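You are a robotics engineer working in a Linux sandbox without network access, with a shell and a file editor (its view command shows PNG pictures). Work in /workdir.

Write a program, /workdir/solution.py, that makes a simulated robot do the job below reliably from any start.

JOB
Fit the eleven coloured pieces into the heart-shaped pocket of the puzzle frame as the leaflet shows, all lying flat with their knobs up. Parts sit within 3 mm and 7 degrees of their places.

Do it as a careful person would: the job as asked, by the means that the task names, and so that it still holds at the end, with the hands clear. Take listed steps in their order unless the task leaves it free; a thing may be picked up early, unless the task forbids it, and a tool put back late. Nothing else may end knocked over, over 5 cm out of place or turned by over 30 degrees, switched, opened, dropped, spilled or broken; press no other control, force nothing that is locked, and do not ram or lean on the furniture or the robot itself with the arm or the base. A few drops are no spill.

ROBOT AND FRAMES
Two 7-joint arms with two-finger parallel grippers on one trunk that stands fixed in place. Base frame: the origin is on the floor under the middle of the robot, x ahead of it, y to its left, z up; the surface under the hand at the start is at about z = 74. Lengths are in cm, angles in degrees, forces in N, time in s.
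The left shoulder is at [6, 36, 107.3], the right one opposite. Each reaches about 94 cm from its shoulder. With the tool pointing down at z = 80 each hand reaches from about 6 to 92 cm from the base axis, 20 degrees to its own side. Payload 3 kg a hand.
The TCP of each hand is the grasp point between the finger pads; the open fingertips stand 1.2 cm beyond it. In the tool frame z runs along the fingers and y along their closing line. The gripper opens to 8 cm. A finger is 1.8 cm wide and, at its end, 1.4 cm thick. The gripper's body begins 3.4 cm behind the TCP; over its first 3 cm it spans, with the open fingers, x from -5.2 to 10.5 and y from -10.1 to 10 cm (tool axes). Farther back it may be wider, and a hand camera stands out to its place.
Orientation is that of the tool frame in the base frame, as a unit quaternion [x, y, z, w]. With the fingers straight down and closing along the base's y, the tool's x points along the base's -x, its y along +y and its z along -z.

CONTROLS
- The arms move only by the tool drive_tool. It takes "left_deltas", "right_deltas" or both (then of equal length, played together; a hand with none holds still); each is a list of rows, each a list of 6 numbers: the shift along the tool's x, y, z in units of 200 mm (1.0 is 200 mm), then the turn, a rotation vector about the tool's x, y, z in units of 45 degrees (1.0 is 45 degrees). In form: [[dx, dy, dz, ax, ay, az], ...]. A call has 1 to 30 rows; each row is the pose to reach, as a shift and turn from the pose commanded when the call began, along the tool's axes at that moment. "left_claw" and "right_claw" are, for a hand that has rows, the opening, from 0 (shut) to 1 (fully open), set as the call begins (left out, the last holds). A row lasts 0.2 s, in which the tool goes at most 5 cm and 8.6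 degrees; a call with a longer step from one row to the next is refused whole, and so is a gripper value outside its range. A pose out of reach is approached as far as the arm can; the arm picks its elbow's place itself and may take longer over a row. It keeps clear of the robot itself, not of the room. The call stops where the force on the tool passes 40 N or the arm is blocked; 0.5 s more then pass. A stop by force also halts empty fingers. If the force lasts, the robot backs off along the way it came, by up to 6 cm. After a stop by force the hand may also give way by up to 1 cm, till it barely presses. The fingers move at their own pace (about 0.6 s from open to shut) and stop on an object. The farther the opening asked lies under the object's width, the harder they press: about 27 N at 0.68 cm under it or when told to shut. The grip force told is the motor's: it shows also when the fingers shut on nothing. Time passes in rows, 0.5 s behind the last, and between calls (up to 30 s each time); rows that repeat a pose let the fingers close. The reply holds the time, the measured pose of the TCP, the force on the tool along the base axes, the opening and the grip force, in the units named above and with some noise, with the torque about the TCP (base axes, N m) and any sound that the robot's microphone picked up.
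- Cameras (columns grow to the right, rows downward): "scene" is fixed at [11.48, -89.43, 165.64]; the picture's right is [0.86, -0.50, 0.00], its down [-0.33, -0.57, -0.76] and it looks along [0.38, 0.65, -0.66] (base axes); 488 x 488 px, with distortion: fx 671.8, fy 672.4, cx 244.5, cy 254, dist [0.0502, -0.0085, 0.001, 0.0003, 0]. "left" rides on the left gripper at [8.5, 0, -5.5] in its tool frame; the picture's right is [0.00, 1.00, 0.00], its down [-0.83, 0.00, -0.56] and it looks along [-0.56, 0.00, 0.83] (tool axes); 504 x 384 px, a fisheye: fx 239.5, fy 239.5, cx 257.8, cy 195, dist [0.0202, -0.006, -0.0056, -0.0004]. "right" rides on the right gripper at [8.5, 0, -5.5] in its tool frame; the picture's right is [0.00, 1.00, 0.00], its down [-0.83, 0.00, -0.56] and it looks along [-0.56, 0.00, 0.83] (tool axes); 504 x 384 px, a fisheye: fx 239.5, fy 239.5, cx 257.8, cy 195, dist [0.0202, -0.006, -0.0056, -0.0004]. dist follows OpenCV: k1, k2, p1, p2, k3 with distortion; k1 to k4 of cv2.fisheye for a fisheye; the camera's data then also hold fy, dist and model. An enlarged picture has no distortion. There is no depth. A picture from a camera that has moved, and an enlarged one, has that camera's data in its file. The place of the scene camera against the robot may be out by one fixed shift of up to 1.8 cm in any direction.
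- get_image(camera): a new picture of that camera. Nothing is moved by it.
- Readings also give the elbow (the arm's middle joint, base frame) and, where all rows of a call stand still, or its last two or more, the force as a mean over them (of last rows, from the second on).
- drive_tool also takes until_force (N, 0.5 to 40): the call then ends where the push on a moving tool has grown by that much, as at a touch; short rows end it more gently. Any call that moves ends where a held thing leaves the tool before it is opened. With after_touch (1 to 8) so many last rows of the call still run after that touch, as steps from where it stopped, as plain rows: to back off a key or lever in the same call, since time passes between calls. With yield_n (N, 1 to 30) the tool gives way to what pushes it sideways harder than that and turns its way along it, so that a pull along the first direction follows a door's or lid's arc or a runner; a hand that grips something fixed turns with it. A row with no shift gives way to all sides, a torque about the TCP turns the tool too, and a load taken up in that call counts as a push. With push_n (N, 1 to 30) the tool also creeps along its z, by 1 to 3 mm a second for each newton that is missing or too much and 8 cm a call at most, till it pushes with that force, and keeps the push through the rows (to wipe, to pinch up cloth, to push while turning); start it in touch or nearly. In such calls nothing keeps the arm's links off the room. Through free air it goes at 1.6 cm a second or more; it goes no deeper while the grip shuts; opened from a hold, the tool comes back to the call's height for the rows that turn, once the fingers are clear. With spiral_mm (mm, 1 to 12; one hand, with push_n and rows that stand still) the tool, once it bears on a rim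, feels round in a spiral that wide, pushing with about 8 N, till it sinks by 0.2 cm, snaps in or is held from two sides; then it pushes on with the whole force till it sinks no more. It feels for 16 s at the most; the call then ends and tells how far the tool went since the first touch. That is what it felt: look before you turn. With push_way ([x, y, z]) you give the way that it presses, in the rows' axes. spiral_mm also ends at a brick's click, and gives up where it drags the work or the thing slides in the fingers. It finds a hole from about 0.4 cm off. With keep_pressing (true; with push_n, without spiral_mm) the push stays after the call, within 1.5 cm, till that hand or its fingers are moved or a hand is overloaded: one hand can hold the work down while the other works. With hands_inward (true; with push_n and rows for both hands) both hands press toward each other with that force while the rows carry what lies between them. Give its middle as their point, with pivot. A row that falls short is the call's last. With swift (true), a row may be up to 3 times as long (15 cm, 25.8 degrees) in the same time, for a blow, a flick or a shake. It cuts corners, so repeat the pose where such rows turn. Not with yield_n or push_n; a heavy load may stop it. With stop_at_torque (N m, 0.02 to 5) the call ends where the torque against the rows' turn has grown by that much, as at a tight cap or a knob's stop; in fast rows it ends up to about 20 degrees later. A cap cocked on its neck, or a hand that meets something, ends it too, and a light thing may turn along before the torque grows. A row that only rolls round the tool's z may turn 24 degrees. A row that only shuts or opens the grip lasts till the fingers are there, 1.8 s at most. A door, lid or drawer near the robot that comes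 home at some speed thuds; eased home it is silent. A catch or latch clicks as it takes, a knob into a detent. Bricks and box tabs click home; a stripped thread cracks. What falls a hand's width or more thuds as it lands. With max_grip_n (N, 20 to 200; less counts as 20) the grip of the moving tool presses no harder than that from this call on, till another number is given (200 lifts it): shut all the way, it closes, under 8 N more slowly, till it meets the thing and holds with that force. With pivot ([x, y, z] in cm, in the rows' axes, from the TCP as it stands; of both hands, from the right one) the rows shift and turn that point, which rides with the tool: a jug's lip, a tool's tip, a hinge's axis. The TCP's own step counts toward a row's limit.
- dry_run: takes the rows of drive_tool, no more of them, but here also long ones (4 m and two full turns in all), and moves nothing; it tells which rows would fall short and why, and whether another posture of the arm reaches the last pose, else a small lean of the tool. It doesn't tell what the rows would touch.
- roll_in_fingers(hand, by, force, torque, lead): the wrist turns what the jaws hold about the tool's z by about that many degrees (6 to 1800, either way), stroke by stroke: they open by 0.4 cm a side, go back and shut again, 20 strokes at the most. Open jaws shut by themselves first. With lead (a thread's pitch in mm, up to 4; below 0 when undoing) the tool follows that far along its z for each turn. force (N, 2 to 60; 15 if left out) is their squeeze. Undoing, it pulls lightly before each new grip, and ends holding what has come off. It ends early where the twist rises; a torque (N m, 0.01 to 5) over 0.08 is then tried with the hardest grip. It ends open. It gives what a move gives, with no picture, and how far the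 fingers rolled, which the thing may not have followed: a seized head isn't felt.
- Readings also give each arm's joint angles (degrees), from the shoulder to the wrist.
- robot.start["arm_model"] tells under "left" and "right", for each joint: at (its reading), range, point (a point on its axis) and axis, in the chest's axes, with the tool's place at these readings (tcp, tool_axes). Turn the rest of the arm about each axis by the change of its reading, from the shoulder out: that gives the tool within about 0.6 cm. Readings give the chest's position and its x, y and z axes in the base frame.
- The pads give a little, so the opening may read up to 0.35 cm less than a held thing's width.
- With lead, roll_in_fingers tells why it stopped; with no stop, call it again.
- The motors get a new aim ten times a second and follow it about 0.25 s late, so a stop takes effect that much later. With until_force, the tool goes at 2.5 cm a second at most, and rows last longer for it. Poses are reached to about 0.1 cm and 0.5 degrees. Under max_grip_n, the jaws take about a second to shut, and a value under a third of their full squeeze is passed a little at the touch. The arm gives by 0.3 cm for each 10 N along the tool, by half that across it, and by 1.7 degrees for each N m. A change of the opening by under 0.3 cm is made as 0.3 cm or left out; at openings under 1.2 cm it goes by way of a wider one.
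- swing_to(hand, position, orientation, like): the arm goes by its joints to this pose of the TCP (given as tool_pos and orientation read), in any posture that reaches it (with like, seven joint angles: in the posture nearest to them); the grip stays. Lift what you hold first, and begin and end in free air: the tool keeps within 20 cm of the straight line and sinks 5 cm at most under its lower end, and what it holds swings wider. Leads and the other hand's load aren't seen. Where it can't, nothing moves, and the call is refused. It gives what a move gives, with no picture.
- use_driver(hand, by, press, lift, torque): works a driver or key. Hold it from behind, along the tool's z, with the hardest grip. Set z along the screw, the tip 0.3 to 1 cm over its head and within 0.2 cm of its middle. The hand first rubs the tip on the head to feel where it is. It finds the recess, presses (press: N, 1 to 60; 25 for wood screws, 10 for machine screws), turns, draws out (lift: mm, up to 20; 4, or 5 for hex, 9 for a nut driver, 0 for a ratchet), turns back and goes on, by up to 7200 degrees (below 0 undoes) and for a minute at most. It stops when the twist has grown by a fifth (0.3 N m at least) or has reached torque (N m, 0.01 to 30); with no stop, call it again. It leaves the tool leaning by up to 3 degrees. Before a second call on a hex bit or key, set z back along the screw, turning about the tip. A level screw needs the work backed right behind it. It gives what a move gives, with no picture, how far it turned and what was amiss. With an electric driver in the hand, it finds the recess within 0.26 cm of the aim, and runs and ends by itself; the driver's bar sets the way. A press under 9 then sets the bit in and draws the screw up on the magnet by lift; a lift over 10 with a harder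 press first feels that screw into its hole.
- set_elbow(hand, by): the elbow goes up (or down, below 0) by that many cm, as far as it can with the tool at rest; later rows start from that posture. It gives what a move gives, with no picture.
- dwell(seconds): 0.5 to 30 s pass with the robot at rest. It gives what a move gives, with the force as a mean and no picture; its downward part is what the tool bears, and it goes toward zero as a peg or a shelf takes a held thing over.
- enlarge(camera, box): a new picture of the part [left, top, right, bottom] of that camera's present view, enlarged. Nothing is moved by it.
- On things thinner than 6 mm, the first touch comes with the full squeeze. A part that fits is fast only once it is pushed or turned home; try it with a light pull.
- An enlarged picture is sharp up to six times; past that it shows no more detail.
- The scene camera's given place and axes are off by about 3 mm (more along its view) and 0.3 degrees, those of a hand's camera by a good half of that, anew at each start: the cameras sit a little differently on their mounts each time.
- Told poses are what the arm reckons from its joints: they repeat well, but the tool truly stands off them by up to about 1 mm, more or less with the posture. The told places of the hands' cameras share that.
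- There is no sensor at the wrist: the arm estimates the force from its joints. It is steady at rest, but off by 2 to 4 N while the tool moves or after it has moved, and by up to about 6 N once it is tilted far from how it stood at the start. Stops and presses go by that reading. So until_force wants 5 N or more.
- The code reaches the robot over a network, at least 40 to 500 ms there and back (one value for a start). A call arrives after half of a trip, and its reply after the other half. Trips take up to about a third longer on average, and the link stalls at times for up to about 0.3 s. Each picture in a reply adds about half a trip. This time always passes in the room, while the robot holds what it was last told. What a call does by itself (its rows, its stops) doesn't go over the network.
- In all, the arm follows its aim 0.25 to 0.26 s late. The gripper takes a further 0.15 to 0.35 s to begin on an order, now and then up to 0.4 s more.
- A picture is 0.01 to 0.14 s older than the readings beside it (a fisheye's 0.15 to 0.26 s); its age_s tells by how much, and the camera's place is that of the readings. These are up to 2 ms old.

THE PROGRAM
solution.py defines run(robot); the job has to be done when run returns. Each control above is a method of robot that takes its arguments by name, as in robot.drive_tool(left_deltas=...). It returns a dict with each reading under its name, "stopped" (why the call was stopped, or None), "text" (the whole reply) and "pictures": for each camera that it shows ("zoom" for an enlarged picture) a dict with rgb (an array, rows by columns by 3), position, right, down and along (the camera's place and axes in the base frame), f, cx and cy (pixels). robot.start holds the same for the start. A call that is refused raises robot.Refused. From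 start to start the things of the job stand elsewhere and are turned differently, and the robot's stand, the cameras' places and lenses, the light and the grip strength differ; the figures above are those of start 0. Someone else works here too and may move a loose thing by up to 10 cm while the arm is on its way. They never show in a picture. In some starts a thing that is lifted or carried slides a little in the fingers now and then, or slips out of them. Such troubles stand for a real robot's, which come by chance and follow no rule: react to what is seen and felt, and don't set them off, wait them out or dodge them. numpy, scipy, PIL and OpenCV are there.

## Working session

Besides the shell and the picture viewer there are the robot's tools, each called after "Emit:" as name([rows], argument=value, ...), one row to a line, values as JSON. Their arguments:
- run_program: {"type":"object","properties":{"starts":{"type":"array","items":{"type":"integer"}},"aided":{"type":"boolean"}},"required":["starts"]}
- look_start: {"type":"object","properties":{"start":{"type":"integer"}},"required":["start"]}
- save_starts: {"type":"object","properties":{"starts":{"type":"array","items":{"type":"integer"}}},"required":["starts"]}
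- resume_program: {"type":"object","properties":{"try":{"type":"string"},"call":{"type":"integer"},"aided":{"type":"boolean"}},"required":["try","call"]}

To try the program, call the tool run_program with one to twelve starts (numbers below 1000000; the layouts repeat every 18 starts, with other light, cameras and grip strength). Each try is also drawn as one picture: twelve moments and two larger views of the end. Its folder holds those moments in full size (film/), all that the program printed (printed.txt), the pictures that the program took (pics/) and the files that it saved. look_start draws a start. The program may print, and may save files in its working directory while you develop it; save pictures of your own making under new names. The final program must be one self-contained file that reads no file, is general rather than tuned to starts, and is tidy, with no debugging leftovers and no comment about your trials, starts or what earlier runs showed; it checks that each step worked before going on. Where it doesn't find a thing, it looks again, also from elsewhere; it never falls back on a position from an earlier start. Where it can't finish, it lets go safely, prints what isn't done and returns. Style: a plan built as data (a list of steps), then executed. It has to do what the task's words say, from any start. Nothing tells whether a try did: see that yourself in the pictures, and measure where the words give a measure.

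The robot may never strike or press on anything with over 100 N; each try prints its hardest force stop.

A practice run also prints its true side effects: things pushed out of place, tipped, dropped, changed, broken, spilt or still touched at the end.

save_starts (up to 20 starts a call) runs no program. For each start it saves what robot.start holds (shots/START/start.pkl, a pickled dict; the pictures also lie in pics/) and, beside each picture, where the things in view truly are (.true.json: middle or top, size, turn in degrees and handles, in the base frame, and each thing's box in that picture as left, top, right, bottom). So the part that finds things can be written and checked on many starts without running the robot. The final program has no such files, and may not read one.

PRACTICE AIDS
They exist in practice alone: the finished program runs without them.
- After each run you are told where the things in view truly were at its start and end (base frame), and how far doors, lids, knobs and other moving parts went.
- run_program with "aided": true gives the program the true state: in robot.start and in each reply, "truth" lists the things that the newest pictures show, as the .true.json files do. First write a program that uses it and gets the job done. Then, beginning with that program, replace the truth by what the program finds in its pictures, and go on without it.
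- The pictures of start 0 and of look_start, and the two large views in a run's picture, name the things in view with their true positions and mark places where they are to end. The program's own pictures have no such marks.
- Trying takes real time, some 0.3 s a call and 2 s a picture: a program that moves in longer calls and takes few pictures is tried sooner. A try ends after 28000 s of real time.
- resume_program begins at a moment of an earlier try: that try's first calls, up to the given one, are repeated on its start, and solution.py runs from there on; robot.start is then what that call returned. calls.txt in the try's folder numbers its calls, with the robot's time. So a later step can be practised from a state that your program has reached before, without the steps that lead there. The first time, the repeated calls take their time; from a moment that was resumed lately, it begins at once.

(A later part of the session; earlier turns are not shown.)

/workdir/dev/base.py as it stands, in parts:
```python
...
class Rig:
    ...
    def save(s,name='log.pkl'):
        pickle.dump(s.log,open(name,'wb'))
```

```bash
cd /workdir; wc -l src/*.py solution.py; cat src/g_job.py
```

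```text
   105 src/a_data.py
   141 src/b_geom.py
   244 src/c_vision.py
    90 src/d_survey.py
   193 src/e_arm.py
   277 src/f_world.py
   600 src/g_job.py
    77 src/z_dev.py
  1650 solution.py
  3377 total


# ---------------------------------------------------------------------------------- The job

# Aims are given for the left hand; the right hand takes their mirror image.
REST, REST_JOINTS = (41, 32, 106, -90, 0, 0), (6, -35, 1, 154, 1, 61, -84)
LOOKOUTS = [(54, 22, 120, 0, 0, 0), (68, 24, 108, 0, 0, 0), (46, 22, 108, 0, 0, 0),
            (56, 30, 116, -25, 10, 0)]
CALIBRATION_TURNS = [(75, 10), (-10, 0), (-95, 25), (-180, 35)]  # Yaw from the arm's line, tilt.
# Shifts and turns that are tried in turn where a piece meets an edge on its way in.
NUDGES = [(0, 0, 0), (0, 0, 0), (0.07, 0, 0), (-0.07, 0, 0), (0, 0.07, 0), (0, -0.07, 0),
          (0, 0, 1.5), (0, 0, -1.5)]
HANDOVER = (48, 0)  # Both hands reach this spot in any turn.
DETOUR = 14  # The cost of laying a piece down on its way.
SWEEP = 2.6  # How far a finger draws a knob over that lies just out of reach.
ATTEMPTS = 10  # For each step of the plan; an impasse counts as three.


class Job:
    """The steps of the plan, and the moves that they are made of."""

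    def __init__(self, robot):
        self.troubles = (Mishap, robot.Refused)
        self.arms = {name: Arm(robot, name) for name in ("left", "right")}
        self.world = World()
        self.arm = self.arms["left"]  # The arm at work,
        self.held = None  # the name of the piece in its fingers,
        self.grip = None  # and that piece's pose in the tool frame.
        self.pinched = False  # If so, the grip is the pose in which the piece will fall flat.
        self.due = {}  # The pieces whose turn has come, with the grasps tried on each.
        self.laid = []  # Poses in which pieces have been laid down.
        self.last_seen = {}  # Where pieces were when they were lost from sight.
        self.last_yaw = 0.0  # The hand's turn in the last look from above.
        self.calibrated = False

    # Moving

    def travel(self, arm, goal, opening=None):
        """Rise, go over everything to a goal and stay at a safe height there."""
        arm.lift_to(self.world.cruise)
        waypoints = self.world.route(arm, arm.aim, goal)
        if waypoints is None:
            raise Mishap(f"the {arm.name} hand finds no free way")
        arm.move(*waypoints, opening=opening)
        arm.raise_elbow()

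    def go_to_post(self, arm, post):
        if norm(arm.own(post) - arm.aim) > 1:
            self.travel(arm, arm.own(post))

    def retire(self, arm):
        """Take an arm to its rest, out of the other's way and into a fresh posture."""
        if norm(arm.own(REST) - arm.aim) > 1:
            aim = arm.aim
            line = aim[:2] - arm.shoulder[:2]
            aim[:2] -= unit(line) * max(0, norm(line) - 72)
            aim[2] = max(aim[2], self.world.cruise + 7.5)
            with suppress(Mishap):
                self.travel(arm, aim)
            with suppress(Mishap):
                arm.lift_to(aim[2])
            arm.swing(arm.own(REST), REST_JOINTS)

    def make_way_for(self, arm):
        for other in self.arms.values():
            if other is not arm:
                self.retire(other)

    def arms_in_turn(self):
        return sorted(self.arms.values(), key=lambda arm: arm is not self.arm)

    def can_visit(self, arm, stops):
        """Whether an arm can come down on each of these aims in turn."""
        waypoints = [arm.aim]
        for stop in stops:
            route = self.world.route(arm, waypoints[-1], stop)
            if route is None:
                return False
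            waypoints += [*route, stop]
        self.make_way_for(arm)
        return arm.could_reach(waypoints[1:])

    # Looking

    def survey(self):
        """Find the leaflet, the frame and all loose pieces, from further lookouts if need be."""
        world = self.world
        known, world.loose = world.loose, {}
        for lookout in LOOKOUTS:
            for arm in self.arms_in_turn():
                self.go_to_post(arm, lookout)
            views = {arm: arm.photograph() for arm in self.arms.values()}
            leaflet = spot_leaflet(views.values(), world.table)
            world.leaflet = world.leaflet if leaflet is None else leaflet
            missing = ["leaflet"] if world.leaflet is None else []
            missing += [] if self.find_frame(views) else ["frame"]
            if not missing:
                self.find_pieces(views, known)
                missing = self.missing_pieces()
            if not missing:
                return self.set_bounds()
        raise Impasse("not found: " + ", ".join(missing))

    def set_bounds(self):
        """Keep hands and elbows near the stretch of the table where the pieces first lay."""
        world = self.world
        if not self.due:
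            sideways = [body[1, 3] for body in world.loose.values()] + [-28, 28]
            world.sides = (min(sideways) - 17, max(sideways) + 17)
            for arm in self.arms.values():
                arm.elbow_room = max(3, max(np.multiply(world.sides, arm.side)) - 45)

    def missing_pieces(self):
        return [name for name in PIECES if name not in self.world.pieces()]

    def best_placed(self, views, point):
        """The arms whose views show a point, the nearest first."""
        arms = [arm for arm, view in views.items() if view.shows(point[None])[0]]
        return sorted(arms, key=lambda arm: norm(views[arm].eye - point))

    def find_frame(self, views):
        world = self.world
        rough = spot_frame(views.values(), world.table)
        for arm in [] if rough is None else self.best_placed(views, rough[:3, 3]):
            world.frame = rough
            view = arm.zoom(rough[:3, 3] + (0, 0, RIM), 16)
            frame, share = world.refine(view, None, rough, (0.5, 0.5, 0.3, 2), (12, 8, 4, 2))
            if share > 0.5:
                world.frame = pose(*frame[:2, 3], world.table, place_of(frame)[3])
                return True
        return False

    def find_pieces(self, views, known):
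        """Look at the patches of the missing pieces' colours, first from afar, then closely."""
        world = self.world
        screens = [leaflet_solid(world.leaflet), world.frame_solid()]
        spots = spot_pieces(views.values(), world.table, screens, world.sides)
        for name in self.missing_pieces():
            self.find_on_table(views, name, spots[name], known.get(name))
        if self.missing_pieces():
            spots = spot_pieces(views.values(), world.table, screens[:1], world.sides)
        for name in self.missing_pieces():
            places = spots[name][:2]
            if name in self.last_seen:
                quarters = carry(world.frame, at_height(BORDER / 2, 0))[:, :2]
                places += [self.last_seen[name], *quarters]
            self.find_fallen(name, places)

    def find_on_table(self, views, name, spots, known):
        """Find a piece that lies flat; the place where it was lost is left for a close look."""
        world = self.world
        if name in self.last_seen:
            spots = [spot for spot in spots if norm(spot - self.last_seen[name]) > 3]
        elif known is not None:
            if any(norm(spot - known[:2, 3]) < 1.5 for spot in spots):
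                world.loose[name] = known
                return
            spots = [known[:2, 3], *spots]
        for spot in spots[:4]:
            middle = np.r_[spot, world.table + THICKNESS]
            for arm in self.best_placed(views, middle)[:1]:
                body, share = world.identify(arm.zoom(middle, 5.5), name, (*spot, world.table))
                if share > LIKELY:
                    world.loose[name] = body
                    return

    def find_fallen(self, name, places):
        """Look closely at each place, from up to three sides where the piece seems to be."""
        world = self.world
        for place in places:
            fits = []
            while len(fits) < 3 and all(LIKELY < share < SURE for _, share in fits):
                view = self.look_at(np.r_[place, world.table + 2], 9)
                if view is None:
                    break
                fits.append(world.identify_fallen(view, name, place))
                place = fits[-1][0][:2, 3]
            body, share = max(fits, key=lambda fit: fit[1], default=(None, 0))
            if share > LIKELY + 0.1:
                world.enter(name, body)
                return

    def look_at(self, point, radius):
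        """A view of a disc from above, if possible from another side than the last; or None."""
        tools, options = pose(*point) @ VANTAGES, []
        for arm in self.arms.values():
            aims = arm.aim_for(tools)
            costs = (self.world.cost(arm, tools, WIDE) + 4 * (arm is not self.arm)
                     + 2 * np.cos(np.radians(aims[:, 3] - self.last_yaw - 45)))
            options += [(cost, arm, aim) for cost, aim in zip(costs, aims) if np.isfinite(cost)]
        for _, arm, aim in sorted(options, key=lambda option: option[0]):
            if self.can_visit(arm, [aim]):
                self.arm, self.last_yaw = arm, aim[3]
                self.travel(arm, aim, WIDE)
                return arm.zoom(point, radius)
        return None

    def calibrate(self, hand):
        """Measure how a camera sits on its hand, and the table's height, on the frame's edges."""
        arm = self.arm = self.arms[hand]
        world, views = self.world, []
        self.make_way_for(arm)
        arm.mount_error = np.eye(4)
        line = world.frame[:2, 3] - arm.shoulder[:2]
        for turn, tilt in CALIBRATION_TURNS:
            xy = arm.shoulder[:2] + unit(line) * min(norm(line), 77 if turn < -150 else 68)
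            yaw = np.degrees(np.arctan2(line[1], line[0])) + arm.side * turn
            self.travel(arm, np.array([*xy, world.table + 20, yaw, tilt, 0]))
            views.append(arm.zoom(world.frame[:3, 3] + (0, 0, RIM), 13))

        def placing(numbers):
            """The frame moves by four numbers, the camera by six, and each view a little more."""
            errors = numbers[4:10] + numbers[10:].reshape(-1, 6)
            return [view.camera @ inv(view.camera @ pose(*error)) @ world.frame @ pose(*numbers[:4])
                    for view, error in zip(views, errors)]

        spread = [0.5, 0.5, 0.04 if self.calibrated else 0.5, 2] + [0.2] * 6
        spread += [0.02, 0.02, 0.02, 0.04, 0.04, 0.04] * len(views)
        edges = [world.edges_of(view, None, world.frame) for view in views]
        numbers, share = fit_edges(views, edges, placing, spread, (16, 10, 6, 3, 2, 2))
        if share < 0.85:
            raise Mishap("the frame isn't where it was")
        arm.mount_error = pose(*numbers[4:10])
        world.frame = world.frame @ pose(*numbers[:4])
        world.set_table(world.frame[2, 3])
        self.calibrated = True

    def inspect_pocket(self, view):
        """Measure the frame and the pieces in it anew; gives those that are seen to lie flat."""
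        world = self.world
        held = {self.held: view.tool @ self.grip} if self.held else {}
        frame, share = world.refine(view, None, world.frame, (0.2, 0.2, 0.03, 1),
                                    (8, 5, 3, 2, 2), held)
        if share < 0.6:
            raise Mishap("the frame isn't where it was")
        world.frame, seen = frame, []
        for name in world.seated:
            body, share = world.remeasure(view, name, held)
            if share > 0.6:
                world.seated[name] = inv(frame) @ body
                seen.append(name)
        return seen

    def review(self):
        """Look into the pocket from two sides; gives the error of each piece in it."""
        world = self.world
        errors = {name: [] for name in world.seated}
        for _ in range(2):
            view = self.look_at(world.frame[:3, 3] + (0, 0, RIM), 10)
            if view is None:
                raise Mishap("no hand can look into the frame")
            for name in self.inspect_pocket(view):
                errors[name].append(error_of(name, world.seated[name]))
        errors = {name: np.mean(found, axis=0) for name, found in errors.items() if found}
        self.reject([name for name in world.seated
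                     if name not in errors or not acceptable(errors[name])])
        return errors

    def reject(self, names):
        """Strike pieces from the list of those in their places."""
        for name in names:
            self.last_seen[name] = (self.world.frame @ self.world.seated.pop(name))[:2, 3]
        if names:
            raise Mishap("not seen lying flat and in place: " + ", ".join(names))

    def inspect_grip(self, view=None):
        """Measure how the held piece sits in the fingers; False if it can't be made out."""
        arm, name, world = self.arm, self.held, self.world
        self.feel_grip()
        if self.pinched:
            return False
        view = view or arm.zoom(carry(arm.tool @ self.grip, np.array([(0, 0, 1.2)]))[0], 4.2)

        def refine(grip, spread, reaches):
            def placing(numbers):
                x, y, z, spin, pitch, roll = numbers
                return [view.tool @ pose(x, y, z, 0, pitch, roll) @ grip @ pose(0, 0, 0, spin)]

            edges = world.edges_of(view, name, view.tool @ grip)
            numbers, share = fit_edges([view], [edges], placing, spread, reaches)
            return inv(view.tool) @ placing(numbers)[0], share

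        grip, share = refine(self.grip, (0.03, 0.015, 0.015, 0.7, 0.2, 0.1), (5, 3, 2, 2))
        if share < 0.8:
            slips = grid([0, 0.4, 0.8], range(-24, 25, 8), range(-20, 21, 10))
            guesses = (view.tool @ pose(0, 0, 0, 0, slips[:, 1]) @ self.grip
                       @ pose(0, 0, -slips[:, 0], slips[:, 2]))
            ranked = view.rank([(body, world.edges_of(view, name, body)) for body in guesses], 0.06)
            for body in [view.tool @ grip, *ranked[:6]]:
                other = inv(view.tool) @ body
                other = pose(0, self.grip[1, 3] - other[1, 3]) @ other
                other, _ = refine(other, (0.2, 0.015, 0.2, 5, 4, 0.1), (10, 6, 4))
                other, fitting = refine(other, (0.1, 0.015, 0.1, 2, 2, 0.1), (3, 2, 2))
                if fitting > share + 0.08:
                    grip, share = other, fitting
        if share > 0.55:
            self.grip = grip
        return share > 0.55

    def grip_is_sound(self):
        low, high = (0.8, 7.5) if self.pinched else (1.0, 1.5)
        return low < self.arm.opening < high

    def feel_grip(self):
        if not self.grip_is_sound():
            raise Mishap(f"the {self.held} piece isn't in the fingers as it should be")

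    # Planning

    def grasp_costs(self, arm, name, body, sweep=0.0):
        """For each grasp, the cost of taking the piece at a pose and of putting it in its place."""
        world = self.world
        tools = body @ GRASPS @ pose(0, sweep)
        take = world.cost(arm, tools, WIDE + 1.8 * abs(sweep), name, world.on_frame(body))
        put = np.full(len(GRASPS), np.inf)
        able = np.isfinite(take)
        put[able] = world.cost(arm, world.frame @ home_of(name) @ GRASPS[able], NARROW, name, True)
        return take, 1.5 * put

    def choose_grasp(self, name):
        """An arm, a grasp and a sweep that bring a piece to its place or, failing that, nearer.

        With a sweep the hand comes down that far to a side, and a finger draws the knob over.
        """
        world, body = self.world, self.world.loose[name]
        for sweeps in ([0.0], [-SWEEP, SWEEP]):
            options = []
            for arm, sweep in product(self.arms.values(), sweeps):
                take, put = self.grasp_costs(arm, name, body, sweep)
                starts = arm.aim_for(body @ GRASPS @ pose(0, sweep))
                ends = arm.aim_for(world.frame @ home_of(name) @ GRASPS)
                turning = np.abs(ends[:, 3] - starts[:, 3]) + np.abs(starts[:, 3] - arm.aim[3])
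                for grasp in self.due[name]:
                    take += 3 * np.exp(-norm(GRASPS - grasp, axis=(1, 2)) ** 2 / 0.1)
                choices = [(1, take + DETOUR)]
                choices += [(2, take + put + turning / 400)] if is_level(body) else []
                for legs, costs in choices:
                    options += [(costs[k], arm, GRASPS[k], sweep, [starts[k], ends[k]][:legs])
                                for k in np.argsort(costs)[:12] if np.isfinite(costs[k])]
            for _, arm, grasp, sweep, stops in sorted(options, key=lambda option: option[0]):
                if self.can_visit(arm, stops):
                    return arm, grasp, sweep
        raise Mishap(f"no hand reaches the {name} piece")

    def choose_pinch(self, name):
        """An arm, a grasp and an opening for a piece that has tipped over."""
        world, body, options = self.world, self.world.loose[name], []
        tools, extra, opening = pinches(name, body)
        for arm in self.arms.values():
            costs = world.cost(arm, tools, opening, name) + extra
            options += [(cost, arm, tool) for cost, tool in zip(costs, tools) if np.isfinite(cost)]
        for _, arm, tool in sorted(options, key=lambda option: option[0]):
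            if self.can_visit(arm, [arm.aim_for(tool)]):
                return arm, inv(body) @ tool, opening
        raise Mishap(f"no hand reaches the {name} piece")

    def choose_spot(self, distance):
        """A pose on the table for the held piece, if possible one from which it goes home.

        It should be at least that distance from the frame, and unlike those chosen before.
        """
        arm, name, world = self.arm, self.held, self.world
        spots, turns = world.free_spots(name), np.arange(-180, 180, 20)
        bodies = pose(*spots.T[:, :, None], place_of(arm.command @ self.grip)[3] + turns)
        costs = arm.strain(bodies @ inv(self.grip)) + np.abs(turns) / 200
        costs += norm(spots[:, :2] - HANDOVER, axis=1)[:, None] / 4
        costs += 2 * (distance - distance_to(world.frame_solid(), spots))[:, None].clip(0)
        for body in self.laid[-3:]:
            costs += 4 * np.exp(-norm((bodies - body) * (6, 6, 6, 1), axis=(2, 3)) ** 2 / 30)
        bodies = bodies.reshape(-1, 4, 4)[np.argsort(costs, axis=None)[:150]]
        bodies = bodies[np.isfinite(world.cost(arm, bodies @ inv(self.grip), WIDE, name))][:24]

        def onward(body):
            costs = [sum(self.grasp_costs(other, name, body)).min() for other in self.arms.values()]
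            return min(*costs, DETOUR)

        for body in [*sorted(bodies[:8], key=onward), *bodies[8:]]:
            if self.can_visit(arm, [arm.aim_for(body @ inv(self.grip))]):
                self.laid.append(body)
                return body
        raise Mishap(f"there is no free spot for the {name} piece")

    def can_deliver(self):
        """Whether the piece can go to its place the way it is held."""
        tool = self.world.frame @ home_of(self.held) @ inv(self.grip)
        cost = self.world.cost(self.arm, tool[None], NARROW, self.held, True)[0]
        return 1.5 * cost < DETOUR and self.can_visit(self.arm, [self.arm.aim_for(tool)])

    # Handling

    def reach_for(self, name, arm, grasp, opening):
        """Bring the open fingers to a loose piece; False if it lies otherwise than was thought."""
        world = self.world
        self.arm, expected = arm, world.loose[name]
        self.travel(arm, arm.aim_for(expected @ grasp), opening)
        self.last_seen[name] = expected[:2, 3]
        view = arm.zoom(carry(expected, np.array([(0, 0, THICKNESS)]))[0], 5)
        if is_level(expected):
            body, share = world.identify(view, name, expected[:3, 3])
        else:
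            body, share = world.best_fit(view, name, [expected], UNBOUND, (16, 10, 6, 3))
        if share < LIKELY:
            raise Mishap(f"the {name} piece isn't where it was")
        world.loose[name] = body
        if np.abs((body - expected) * (7, 7, 7, 1)).max() > 1:
            return False
        aim = np.r_[arm.aim_for(body @ grasp)[:5], arm.aim[5]]
        arm.move(above(aim, 2.5), step=1.5)
        arm.move(aim, step=0.5, until_force=15)
        return True

    def pick(self, name):
        """Take a loose piece by its knob and lift it."""
        arm, grasp, sweep = self.choose_grasp(name)
        if self.reach_for(name, arm, grasp @ pose(0, sweep), WIDE + 1.8 * abs(sweep)):
            self.due[name].append(grasp)
            self.held, self.grip, self.pinched = name, inv(grasp), False
            for opening in (6.0, 4.0, 2.0, 0.0) if sweep else (0.0,):
                arm.set_fingers(opening)
            self.feel_grip()
            self.measure_grip(self.world.loose.pop(name))
            arm.lift_to(self.world.cruise)
            self.feel_grip()

    def pinch(self, name):
        """Take a piece that has tipped over by its faces and lift it."""
        arm, grasp, opening = self.choose_pinch(name)
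        if self.reach_for(name, arm, grasp, opening):
            arm.pluck()
            self.held, self.pinched = name, True
            self.grip = inv(laying_for(np.sign(grasp[2, 1]), min(8, arm.opening + 4)))
            self.feel_grip()
            arm.lift_to(self.world.cruise)

    def measure_grip(self, body):
        """Measure the piece in the shut fingers while it still lies, near a pose."""
        arm = self.arm
        view, share = arm.zoom(body[:3, 3] + (0, 0, THICKNESS), 4.2), 0
        if is_level(body):
            body = pose(*-arm.tool[:2, 1] * (inv(arm.tool) @ body)[1, 3]) @ body
            body, share = self.world.refine(view, self.held, body, (0.1, 0.1, 0.02, 2),
                                            (12, 8, 4, 2, 2))
            self.grip = inv(view.tool) @ body
        if share < 0.7:
            self.inspect_grip(view)

    def let_go(self, opening):
        """Open the fingers and lift the hand away."""
        self.last_seen[self.held] = self.arm.tool[:2, 3]
        self.held = None
        self.arm.set_fingers(opening)
        self.arm.lift_to(self.world.cruise)

    def set_down(self, distance=0):
        """Lay the held piece on a free spot of the table, that far from the frame if possible."""
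        arm, name = self.arm, self.held
        self.inspect_grip()
        body = self.choose_spot(distance)
        self.travel(arm, arm.aim_for(body @ inv(self.grip)))
        self.inspect_grip()
        aim = arm.aim_for(body @ inv(self.grip))
        arm.move(above(aim, 2.0), step=1.5)
        with suppress(Mishap):  # The piece may touch the table before the move ends.
            arm.move(aim, step=0.3, until_force=10)
        self.world.loose[name] = body
        self.let_go(min(8, arm.opening + 4) if self.pinched else WIDE)

    def steer(self, body, height, bias=0):
        """Move the held piece to a height over a pose; gives the arm's miss in x, y, z and yaw."""
        arm, goal = self.arm, body @ pose(0, 0, height)
        aim = arm.aim_for(goal @ inv(self.grip))
        aim[:4] += bias
        arm.move(aim, step=1.0)
        miss = place_of(arm.tool @ self.grip) - place_of(goal)
        return np.r_[miss[:3], wrap(miss[3])]

    def lower_in(self, nudge):
        """Lower the held piece into its gap in small steps; False if it meets an edge."""
        arm, world = self.arm, self.world
        entry, passage, seat = world.frame @ world.ways_in(self.held)
        entry, passage = (body @ pose(*nudge[:2], 0, nudge[2]) for body in (entry, passage))
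        bias = -self.steer(entry, 1.9) * (0, 0, 1, 0)
        if not self.inspect_grip():
            return False
        for height in (1.6, 1.35, 1.35, 1.35, 1.35):  # Still above the others: learn the miss.
            miss = self.steer(entry, height, bias)
            if height < 1.6 and norm(miss[:2]) + 0.05 * abs(miss[3]) < 0.05:
                break
            bias -= 0.5 * miss * (1, 1, 0, 1)
        stairs = [(entry, 1.1), (entry, 0.9), (passage, 0.9), (passage, 0.6), (passage, 0.35)]
        for body, height in stairs:
            miss = self.steer(body, height, bias)
            if miss[2] > 0.16:
                return False
        bias[2] -= miss[2]
        self.inspect_grip()
        body = inv(passage) @ arm.tool @ self.grip
        if lean_of(body) > 3 or body[2, 3] > height + 0.2:
            return False
        for height in (0.15, 0.05):
            self.steer(seat, height, bias)
        return True

    def insert(self):
        """Carry the held piece to the frame and put it in its place."""
        arm, name, world = self.arm, self.held, self.world
        self.travel(arm, arm.aim_for(world.frame @ home_of(name) @ inv(self.grip)))
        for nudge in NUDGES:
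            middle = (world.frame @ home_of(name))[:3, 3] + (0, 0, THICKNESS)
            if not self.inspect_grip():
                raise Mishap(f"the {name} piece can't be made out in the fingers")
            self.inspect_pocket(arm.zoom(middle, 9))
            if self.lower_in(nudge):
                x, y, _, yaw = place_of(inv(world.frame) @ arm.tool @ self.grip)
                world.seated[name] = pose(x, y, FLOOR, yaw)
                self.let_go(NARROW)
                seen = self.inspect_pocket(arm.zoom(middle, 8))
                if name not in seen or not acceptable(error_of(name, world.seated[name])):
                    self.reject([name])
                return
            arm.lift_to(world.cruise)
        raise Mishap(f"the {name} piece doesn't go in")

    def bring_home(self, name):
        """Bring a piece to its place, by way of the table where one grasp won't do."""
        for _ in range(8):
            body = self.world.loose[name]
            (self.pinch if lean_of(body) > TIPPED else self.pick)(name)
            if self.held and is_level(body) and self.can_deliver():
                return self.insert()
            if self.held:
                self.set_down()
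        raise Mishap(f"no hand brings the {name} piece to its place")

    def catch_up(self):
        """Put in all pieces whose turn has come, in their order."""
        for name in self.due:
            if name not in self.world.seated:
                self.bring_home(name)

    def free_hands(self):
        """Get the hands empty and clear of everything."""
        arm = self.arm
        if self.held and not self.grip_is_sound():
            self.let_go(max(WIDE, min(8, arm.opening + 1)))
        for other in self.arms_in_turn():
            with suppress(Mishap):
                other.lift_to(self.world.cruise + (0 if self.held else 4))
            if other.stalled:
                self.retire(other)
        if self.held:
            self.set_down(distance=15)

    def recover(self):
        """Find out how things stand after a mishap."""
        self.free_hands()
        self.survey()
        if self.world.seated and not any(map(self.world.on_frame, self.world.loose.values())):
            self.review()

    # Steps, besides survey and calibrate

    def fit(self, name):
        self.due.setdefault(name, [])
        self.catch_up()

    def check(self):
        """Make sure that every piece lies flat and in its place."""
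        self.catch_up()
        for name, error in self.review().items():
            print(f"{name}: {10 * norm(error[:2]):.1f} mm and {abs(error[2]):.1f} degrees off")

    def withdraw(self):
        self.free_hands()
        for arm in self.arms_in_turn():
            self.retire(arm)

    def carry_out(self, step, *arguments):
        """Do a step; after a mishap, look over the table again and try once more."""
        attempts = 0
        while attempts < ATTEMPTS:
            try:
                if attempts and step != "withdraw":
                    self.recover()
                getattr(self, step)(*arguments)
                return True
            except self.troubles as mishap:
                print(" ".join([step, *arguments]) + f": {mishap}")
                attempts += 3 if isinstance(mishap, Impasse) else 1
        return False


def run(robot):
    job = Job(robot)
    for index, step in enumerate(PLAN):
        if not job.carry_out(*step):
            job.carry_out("withdraw")
            print("Not done:", "; ".join(" ".join(left) for left in PLAN[index:]))
            return
    print("All eleven pieces lie in their places.")
```

```bash
cd /workdir; python3 - <<'E'
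from PIL import Image, ImageDraw
d='runs/023_start85/pics/'
names=['146_zoom','150_zoom','161_left','163_zoom','169_zoom','172_zoom','176_zoom','179_zoom']
W=480
sheet=Image.new('RGB',(4*W,2*W),'white')
for i,n in enumerate(names):
    im=Image.open(d+n+'.png').convert('RGB'); im.thumbnail((W,W))
    ImageDraw.Draw(im).text((4,4),n,fill='red')
    sheet.paste(im,((i%4)*W,(i//4)*W))
sheet.save('t.png')
E
cat src/e_arm.py
```

```text
# ------------------------------------------------------------------------------------- Arms

class Mishap(Exception):
    """Something went otherwise than planned; the step may be tried again."""


class Impasse(Mishap):
    """A mishap that is likely to come again, so it is worth fewer attempts."""


def tool_pose(aims):
    x, y, z, yaw, tilt, roll = np.moveaxis(aims, -1, 0)
    return pose(x, y, z, yaw, 180 + tilt, roll)


def above(aim, height):
    return aim + (0, 0, height, 0, 0, 0)


def in_rows(start, tools):
    """Poses as rows of drive_tool, for a tool that is commanded to the pose start."""
    moves = inv(start) @ tools
    turns = Rotation.from_matrix(moves[:, :3, :3]).as_rotvec(degrees=True)
    for k in range(1, len(turns)):
        if norm(turns[k] - turns[k - 1]) > 180:  # The turn goes on past half a circle.
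            turns[k] -= 360 * unit(turns[k])
    return np.hstack([moves[:, :3, 3] / 20, turns / 45]).tolist()


def between(waypoints, step, turn=8.0):
    """Aims along waypoints, at most a step and a turn apart, easing in and out."""
    legs = np.diff(waypoints, axis=0)
    turns = np.hypot(np.abs(legs[:, 3]) + np.abs(legs[:, 5]), legs[:, 4])
    sizes = np.maximum(norm(legs[:, :3], axis=1) / step, turns / turn)
    marks = np.r_[0, np.cumsum(sizes + 1e-6)]
    count = int(marks[-1]) + 3
    speeds = np.minimum(3, np.minimum(np.arange(1, count + 1), np.arange(count, 0, -1)))
    times = np.cumsum(speeds) / speeds.sum() * marks[-1]
    return np.column_stack([np.interp(times, marks, values) for values in np.transpose(waypoints)])


class Arm:
    """One arm with its gripper and camera."""

    def __init__(self, robot, name):
        self.robot, self.name = robot, name
        self.side = 1 if name == "left" else -1
        self.shoulder = SHOULDER * (1, self.side, 1)
        self.lens = robot.start["pictures"][name]
        self.mount_error = np.eye(4)
        self.reading = robot.start
        self.command = self.tool
        self.stalled = False  # Whether a move has fallen short in the present posture.
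        self.elbow_room = 3.0  # How much farther out than the shoulder the elbow may go.

    @property
    def tool(self):
        """The measured pose of the tool."""
        tool = pose(*self.reading[self.name + "_tool_pos"])
        tool[:3, :3] = Rotation.from_quat(self.reading[self.name + "_orientation"]).as_matrix()
        return tool

    @property
    def opening(self):
        return self.reading[self.name + "_grip_width"]

    @property
    def aim(self):
        return self.aim_for(self.command)

    def aim_for(self, tools):
        """The aims for tool poses, with the yaw that the last joint can take."""
        x, y, z = np.moveaxis(tools[..., :3, 3], -1, 0)
        middle = np.degrees(np.arctan2(y - self.shoulder[1], x - self.shoulder[0])) - 45 * self.side
        yaw = np.degrees(np.arctan2(-tools[..., 1, 0], -tools[..., 0, 0]))
        tilt = np.degrees(np.arcsin(tools[..., 2, 0].clip(-1, 1)))
        roll = np.degrees(np.arctan2(-tools[..., 2, 1], -tools[..., 2, 2]))
        return np.stack([x, y, z, middle + wrap(yaw - middle), tilt, roll], -1)

    def own(self, aim):
        """This arm's version of an aim that is given for the left one."""
        return np.multiply(aim, (1, self.side, 1, self.side, 1, self.side), dtype=float)

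    def strain(self, tools):
        """How near to its limits the arm is at tool poses: 0 is at ease, inf out of reach."""
        across, sideways, fingers, place = np.moveaxis(tools[..., :3, :], -1, 0)
        flange = place - TOOL_LENGTH * fingers - self.shoulder
        out = unit(flange - fingers * (flange * fingers).sum(-1, keepdims=True))
        wrist = flange - WRIST_OFFSET * out
        span = norm(wrist, axis=-1)
        corner = (span ** 2 + FOREARM ** 2 - UPPER_ARM ** 2) / (2 * span * FOREARM)
        slope = np.arccos(corner.clip(-1, 1)) - np.arcsin(wrist[..., 2] / span) + np.radians(12)
        forearm = unit(wrist * (1, 1, 0)) * np.cos(slope)[..., None]
        forearm[..., 2] = -np.sin(slope)
        bend = np.degrees(np.arctan2((forearm * out).sum(-1), (forearm * fingers).sum(-1)))
        skew = np.degrees(np.arcsin((forearm * np.cross(fingers, out)).sum(-1)))
        roll = np.degrees(np.arctan2(-(out * sideways).sum(-1), -(out * across).sum(-1)))
        roll = wrap(self.side * roll + 45)  # From the middle of the last joint's range.
        twist = np.abs(roll) + np.abs(skew)
        elbow_out = (0.45 * self.side * wrist[..., 1] + 0.075 * (25 - roll).clip(0)
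                     + 0.7 * (twist - 135).clip(0) * (roll < 0))
        excesses = [(np.abs(span - 46) - 18) / 4, (twist - 110) / 30,
                    (20 + np.abs(skew) - bend) / 20, elbow_out - self.elbow_room]
        cost = (np.clip(excesses, 0, None) ** 2).sum(0)
        able = ((span > 24) & (span < 71.6) & (twist < 154) & (bend > -22) & (bend < 150)
                & (self.side * place[..., 1] > -20))
        return np.where(able, cost, np.inf)

    def could_reach(self, waypoints):
        """Whether the robot itself finds that the tool can pass through these aims."""
        aims = [self.aim]
        for waypoint in waypoints:
            count = int(abs(waypoint[3] - aims[-1][3]) / 60) + 1
            aims.extend(np.linspace(aims[-1], waypoint, count + 1)[1:])
        rows = in_rows(self.command, tool_pose(np.array(aims[1:])))
        try:
            reply = self.robot.dry_run(**{self.name + "_deltas": rows})
        except self.robot.Refused:
            return False
        return not any("would fall short" in key for key in reply)

    def drive(self, tools, opening=None, **options):
        """The reply to one call that goes through these poses."""
        options[self.name + "_deltas"] = in_rows(self.command, np.array(tools))
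        if opening is not None:
            options[self.name + "_claw"] = opening / 8
        return self.robot.drive_tool(**options)

    def follow(self, tools, opening=None, **options):
        """Drive through any number of poses, one for each row."""
        for first in range(0, len(tools), 30):
            part = tools[first:first + 30]
            self.arrive(self.drive(part, opening, **options), part[-1])

    def arrive(self, reply, goal):
        """Take in the reply to a move; a stop on the way is a mishap."""
        self.reading, self.command = reply, goal
        if reply["stopped"] or np.abs((goal - self.tool) * (8, 8, 8, 1)).max() > 1.0:
            self.command, self.stalled = self.tool, not reply["stopped"]
            reason = reply["stopped"] or "the pose wasn't reached"
            kind = Mishap if "left the tool" in reason else Impasse
            raise kind(f"the {self.name} hand stopped short: {reason}")

    def move(self, *waypoints, step=4.5, **options):
        aims = between([self.aim, *waypoints], step)
        self.follow(tool_pose(np.array([*aims, aims[-1]])), **options)

    def lift_to(self, z):
        """Go straight up, with the tool turned as it is."""
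        if self.command[2, 3] < z - 0.3:
            climb = between([np.zeros(6), above(np.zeros(6), z - self.command[2, 3])], 1.5)
            self.follow(pose(*climb.T) @ self.command)

    def swing(self, aim, joints):
        """Go to an aim by the joints, into the posture that is nearest to these angles."""
        goal = tool_pose(aim)
        turn = Rotation.from_matrix(goal[:3, :3]).as_quat()
        self.arrive(self.robot.swing_to(hand=self.name, position=aim[:3].tolist(),
                                        orientation=turn.tolist(), like=list(joints)), goal)
        self.stalled = False

    def raise_elbow(self):
        """Bring the elbow back over the arm's line if it has wandered to a side."""
        line = unit(self.command[:2, 3] - self.shoulder[:2])
        elbow = self.reading[self.name + "_elbow"] - self.shoulder
        if abs(line[0] * elbow[1] - line[1] * elbow[0]) > 6:
            self.reading = self.robot.set_elbow(hand=self.name, by=15)

    def set_fingers(self, opening):
        self.follow([self.command], opening)

    def pluck(self):
        """Shut the fingers, giving way to what they turn upright, and lift it a little."""
        self.drive([self.command] * 12, 0, yield_n=7)
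        self.reading = self.drive(pose(0, 0, [0.5, 1.5, 2.5, 3, 3]) @ self.command)
        self.command = self.tool

    def photograph(self):
        picture = self.robot.get_image(camera=self.name)["pictures"][self.name]
        return View(picture, self.mount_error, self.opening)

    def zoom(self, middle, radius):
        """An enlarged view of a level disc."""
        disc = middle + at_height(circle(radius, 24), 0)
        pixels = project(self.lens, carry(inv(self.tool @ CAMERA @ self.mount_error), disc))
        size = np.array(self.lens["rgb"].shape[1::-1])
        half = np.clip(np.ptp(pixels, axis=0).max() / 2, 24, size.min() / 2 - 20)
        centre = np.clip((pixels.min(0) + pixels.max(0)) / 2, half, size - half)
        box = [int(value) for value in (*(centre - half), *(centre + half))]
        picture = self.robot.enlarge(camera=self.name, box=box)["pictures"]["zoom"]
        return View(picture, self.mount_error, self.opening)
```

View /workdir/t.png

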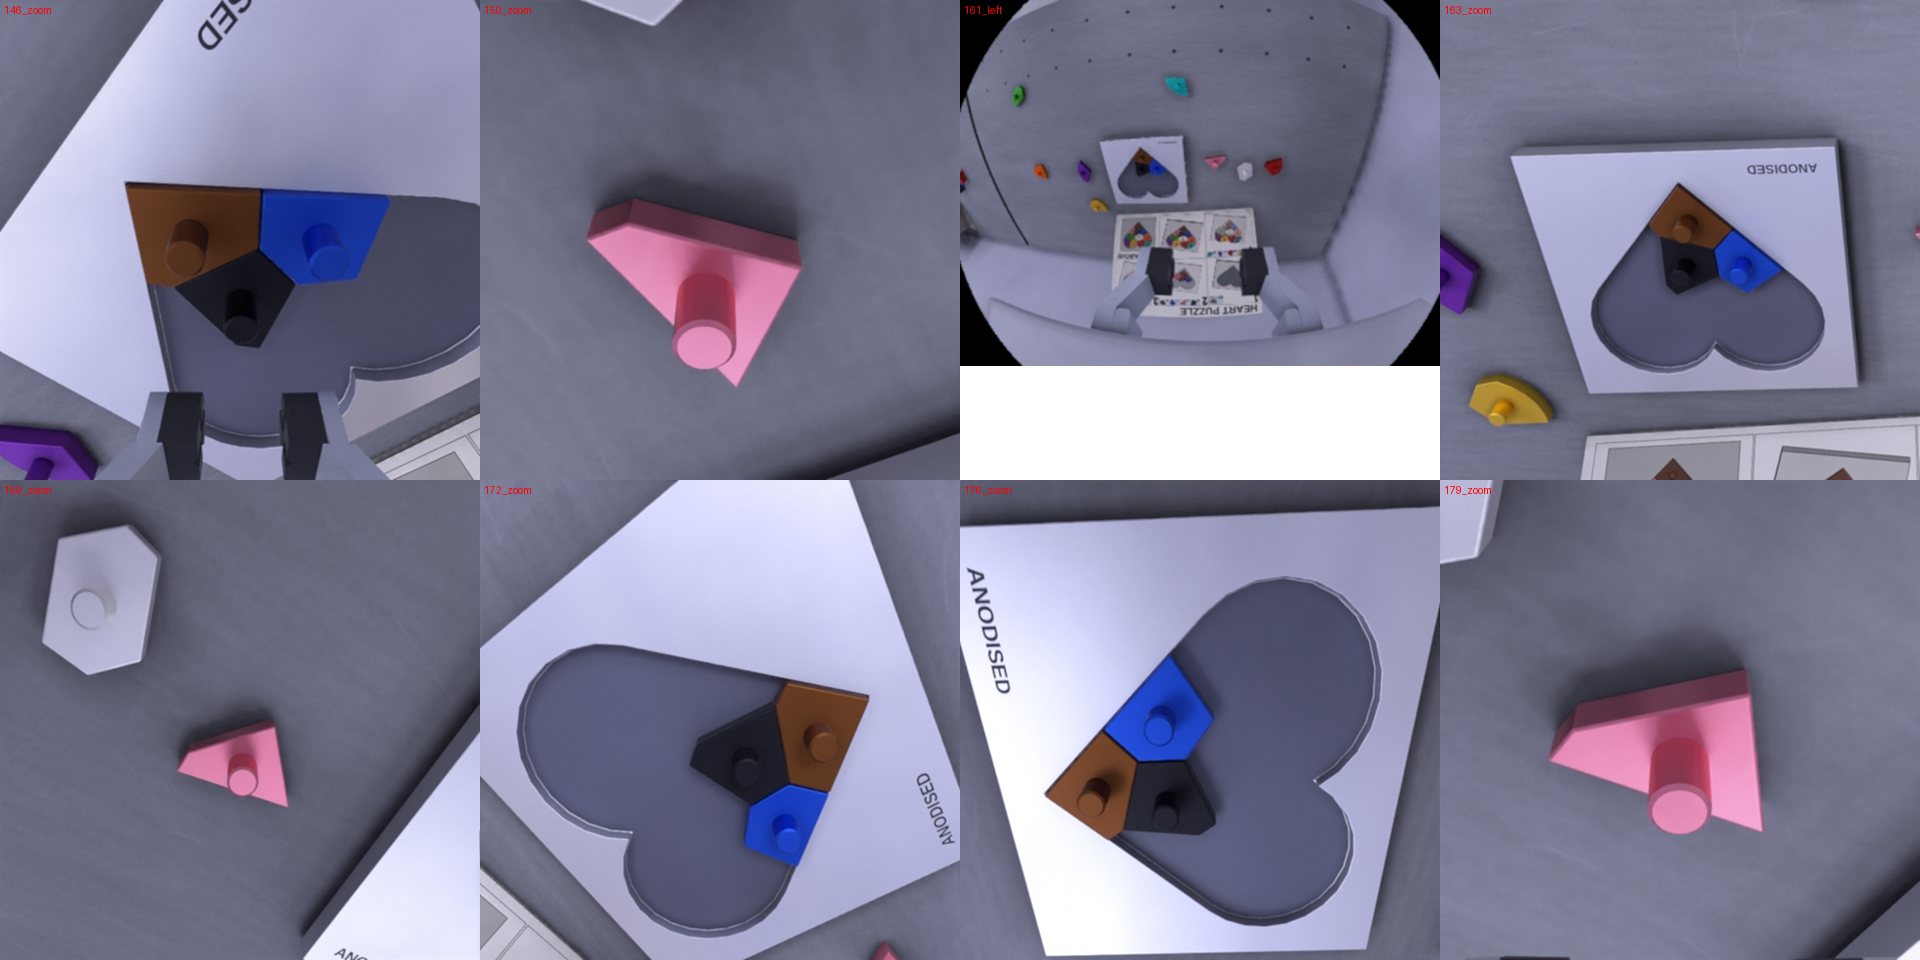

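```bash
cd /workdir; cat > solution.py <<'E'
import numpy as np


def show(tag, r):
    print(tag, {k: r[k] for k in r if k.startswith("left_") or k in ("stopped", "clock")})


def run(robot):
    show("start", robot.start)
    robot.enlarge(camera="left", box=[158, 150, 358, 350])
    r = robot.drive_tool(left_deltas=[[0] * 6], left_claw=0.0)
    show("shut", r)
    print(r["text"])
    robot.enlarge(camera="left", box=[158, 150, 358, 350])
E
cat runs/023_start85/pics/150_zoom.json; echo; cat runs/023_start85/pics/179_zoom.json
```

```text
{"position": [76.52, 32.2, 87.97], "right": [0.8939, -0.4483, 0.0006], "down": [-0.3717, -0.7403, 0.5602], "along": [-0.2507, -0.5009, -0.8284], "f": 751.5, "cx": 249.2, "cy": 294.7, "age_s": 0.206}
{"position": [79.44, 29.07, 87.98], "right": [0.5577, -0.8301, -0.0002], "down": [-0.6888, -0.4629, 0.558], "along": [-0.4633, -0.3111, -0.8299], "f": 746.7, "cx": 247.6, "cy": 291.1, "age_s": 0.185}
```

Emit:
resume_program(try="023_start85", call=127, aided=true)

```text
start 85: the program ran to its end; ended at 193 s after 3 calls; force stops 0; side effects: hp pink is still touched; picture: runs/024_start85/film.png
truly, at the start (base frame, cm): puzzle frame middle [75.3, 6.2, 74.9], turned -88.0 degrees; puzzle piece middle [73.6, 40.1, 75.5], turned 27.0 degrees; puzzle piece middle [87.4, -11.6, 75.5], turned 11.0 degrees; puzzle piece middle [53.4, 15.5, 75.5], turned -175.0 degrees; puzzle piece middle [75.2, -12.6, 75.5], turned -112.0 degrees; puzzle piece middle [74.4, -29.1, 75.5], turned -119.0 degrees; puzzle piece middle [50.5, -29.6, 75.5], turned -32.0 degrees; puzzle piece middle [75.1, 32.2, 75.5], turned -9.0 degrees; puzzle piece middle [51.8, -10.4, 75.5], turned -115.0 degrees; puzzle piece middle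 [71.5, 24.2, 75.5], turned -126.0 degrees; puzzle piece middle [81.3, 45.0, 75.5], turned -25.0 degrees; puzzle piece middle [61.2, 40.5, 75.5], turned -59.0 degrees
truly, at the end (base frame, cm): puzzle frame middle [75.3, 6.2, 74.9], turned -88.0 degrees; puzzle piece middle [73.6, 40.1, 75.5], turned 27.0 degrees; puzzle piece middle [87.4, -11.6, 75.5], turned 11.0 degrees; puzzle piece middle [53.4, 15.5, 75.5], turned -175.0 degrees; puzzle piece middle [75.2, -12.6, 75.5], turned -112.0 degrees; puzzle piece middle [74.4, -29.1, 75.5], turned -119.0 degrees; puzzle piece middle [50.5, -29.6, 75.5], turned -32.0 degrees; puzzle piece middle [75.1, 32.2, 75.5], turned -9.0 degrees; puzzle piece middle [73.4, 9.9, 76.6], turned -88.0 degrees; puzzle piece middle [71.6, 24.2, 75.5], turned -126.0 degrees; puzzle piece middle [73.7, 5.7, 76.6], turned -88.0 degrees; puzzle piece middle [70.0, 6.2, 76.6], turned -88.0 degrees; leaflet middle [99.1, 15.8, 87.3], turned -85.0 degrees
start {'stopped': None, 'clock': 190.8, 'left_tool_pos': [72.15, 24.27, 76.44], 'left_orientation': [0.851, 0.525, 0.001, 0.0], 'left_ft_force': [-0.3, -1.2, 0.4], 'left_wrist_torque': [0.08, 0.06, 0.22], 'left_grip_width': 3.2, 'left_grasp_force': 0.4, 'left_joint angles': [6.8, 47.0, 3.6, 96.1, -4.5, 37.0, -103.8], 'left_elbow': [34.5, 32.1, 122.8]}
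shut {'stopped': None, 'clock': 192.5, 'left_tool_pos': [72.15, 24.25, 76.47], 'left_orientation': [0.849, 0.529, 0.001, -0.001], 'left_ft_force': [-1.0, -0.7, 2.0], 'left_mean force': [-0.93, -0.89, 2.16], 'left_wrist_torque': [0.12, 0.03, 0.22], 'left_grip_width': 1.2, 'left_grasp_force': 39.0, 'left_joint angles': [6.9, 47.0, 3.5, 96.1, -4.4, 37.1, -103.4], 'left_elbow': [34.5, 32.1, 122.8]}
clock: 192.5
left_tool_pos: [72.15, 24.25, 76.47]
left_orientation: [0.849, 0.529, 0.001, -0.001]
left_ft_force: [-1.0, -0.7, 2.0]
left_mean force: [-0.93, -0.89, 2.16]
left_wrist_torque: [0.12, 0.03, 0.22]
left_grip_width: 1.2
left_grasp_force: 39.0
left_joint angles: [6.9, 47.0, 3.5, 96.1, -4.4, 37.1, -103.4]
left_elbow: [34.5, 32.1, 122.8]
right_tool_pos: [40.98, -32.03, 106.01]
right_orientation: [0.707, -0.707, 0.0, -0.001]
right_ft_force: [-0.4, -0.1, 1.1]
right_mean force: [-0.41, 0.01, 1.15]
right_wrist_torque: [0.18, -0.03, -0.03]
right_grip_width: 8.0
right_grasp_force: 0.1
right_joint angles: [6.0, -34.8, 0.4, 153.6, 0.4, 61.1, -83.8]
right_elbow: [-5.19, -37.09, 138.0]
left joints allow a turn about the tool's z of: [130.0, -250.0]
chest position: [-0.0, -0.0, 107.31]
chest axes: [[1.0, 0.0, 0.0001], [0.0, 1.0, 0.0], [-0.0001, 0.0, 1.0]]
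```

```bash
cd /workdir; cat > solution.py <<'E'
import numpy as np


def show(tag, r):
    print(tag, {k: r[k] for k in r if k.startswith("left_") or k in ("stopped", "clock")})


def run(robot):
    show("start", robot.start)
    print(robot.start["text"][:900])
    robot.enlarge(camera="left", box=[158, 150, 358, 350])
E
ls runs/024_start85/pics | tail
```

```text
154_zoom.json
154_zoom.png
157_zoom.json
157_zoom.png
```

Emit:
resume_program(try="023_start85", call=128, aided=true)

```text
start 85: the program ran to its end; ended at 192 s after 1 calls; force stops 1, the hardest at 40 N; side effects: none; picture: runs/025_start85/film.png
truly, at the start (base frame, cm): puzzle frame middle [75.3, 6.2, 74.9], turned -88.0 degrees; puzzle piece middle [73.6, 40.1, 75.5], turned 27.0 degrees; puzzle piece middle [87.4, -11.6, 75.5], turned 11.0 degrees; puzzle piece middle [53.4, 15.5, 75.5], turned -175.0 degrees; puzzle piece middle [75.2, -12.6, 75.5], turned -112.0 degrees; puzzle piece middle [74.4, -29.1, 75.5], turned -119.0 degrees; puzzle piece middle [50.5, -29.6, 75.5], turned -32.0 degrees; puzzle piece middle [75.1, 32.2, 75.5], turned -9.0 degrees; puzzle piece middle [51.8, -10.4, 75.5], turned -115.0 degrees; puzzle piece middle [71.5, 24.2, 75.5], turned -126.0 degrees; puzzle piece middle [81.3, 45.0, 75.5], turned -25.0 degrees; puzzle piece middle [61.2, 40.5, 75.5], turned -59.0 degrees
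truly, at the end (base frame, cm): puzzle frame middle [75.3, 6.2, 74.9], turned -88.0 degrees; puzzle piece middle [73.6, 40.1, 75.5], turned 27.0 degrees; puzzle piece middle [87.4, -11.6, 75.5], turned 11.0 degrees; puzzle piece middle [53.4, 15.5, 75.5], turned -175.0 degrees; puzzle piece middle [75.2, -12.6, 75.5], turned -112.0 degrees; puzzle piece middle [74.4, -29.1, 75.5], turned -119.0 degrees; puzzle piece middle [50.5, -29.6, 75.5], turned -32.0 degrees; puzzle piece middle [75.1, 32.2, 75.5], turned -9.0 degrees; puzzle piece middle [73.4, 9.9, 76.6], turned -88.0 degrees; puzzle piece middle [71.6, 24.2, 75.5], turned -126.0 degrees; puzzle piece middle [73.7, 5.7, 76.6], turned -88.0 degrees; puzzle piece middle [70.0, 6.2, 76.6], turned -88.0 degrees; leaflet middle [99.1, 15.8, 87.3], turned -85.0 degrees
start {'stopped': 'stopped in row 1 (left hand): the force on the tool passed its limit at 40 N (the readings are from after the stop); the commanded pose is now the measured one', 'clock': 192.0, 'left_tool_pos': [72.17, 24.24, 76.43], 'left_orientation': [0.849, 0.528, 0.0, 0.0], 'left_ft_force': [-0.6, -0.2, -0.4], 'left_mean force': [-1.3, -0.74, 3.08], 'left_wrist_torque': [0.02, 0.08, 0.18], 'left_grip_width': 1.92, 'left_grasp_force': 0.0, 'left_joint angles': [6.8, 47.0, 3.6, 96.0, -4.4, 37.1, -103.5], 'left_elbow': [34.51, 32.09, 122.79]}
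clock: 192.0
left_tool_pos: [72.17, 24.24, 76.43]
left_orientation: [0.849, 0.528, 0.0, 0.0]
left_ft_force: [-0.6, -0.2, -0.4]
left_mean force: [-1.3, -0.74, 3.08]
left_wrist_torque: [0.02, 0.08, 0.18]
left_grip_width: 1.92
left_grasp_force: 0.0
left_joint angles: [6.8, 47.0, 3.6, 96.0, -4.4, 37.1, -103.5]
left_elbow: [34.51, 32.09, 122.79]
right_tool_pos: [40.98, -32.02, 106.02]
right_orientation: [-0.707, 0.707, 0.0, 0.001]
right_ft_force: [0.0, 0.1, 1.3]
right_mean force: [-0.39, 0.02, 1.17]
right_wrist_torque: [0.14, 0.07, -0.1]
right_grip_width: 8.0
right_grasp_force: 0.0
right_joint angles: [6.0, -34.8, 0.4, 153.6, 0.4, 61.1, -83.8]
right_elbow: [-5.19, -37.1, 138.0]
left joints allow a turn about the tool's z of: [130.0, -250.0]
chest position: [0.01, -0.0, 107.31]
chest axes: [[1.0, 0.0, 0.0], [0.0, 1.0, 0.0], [0.0, 0.0, 1.0]]
stops so far: 1, the hardest at 40 N
stopped in row 1
```

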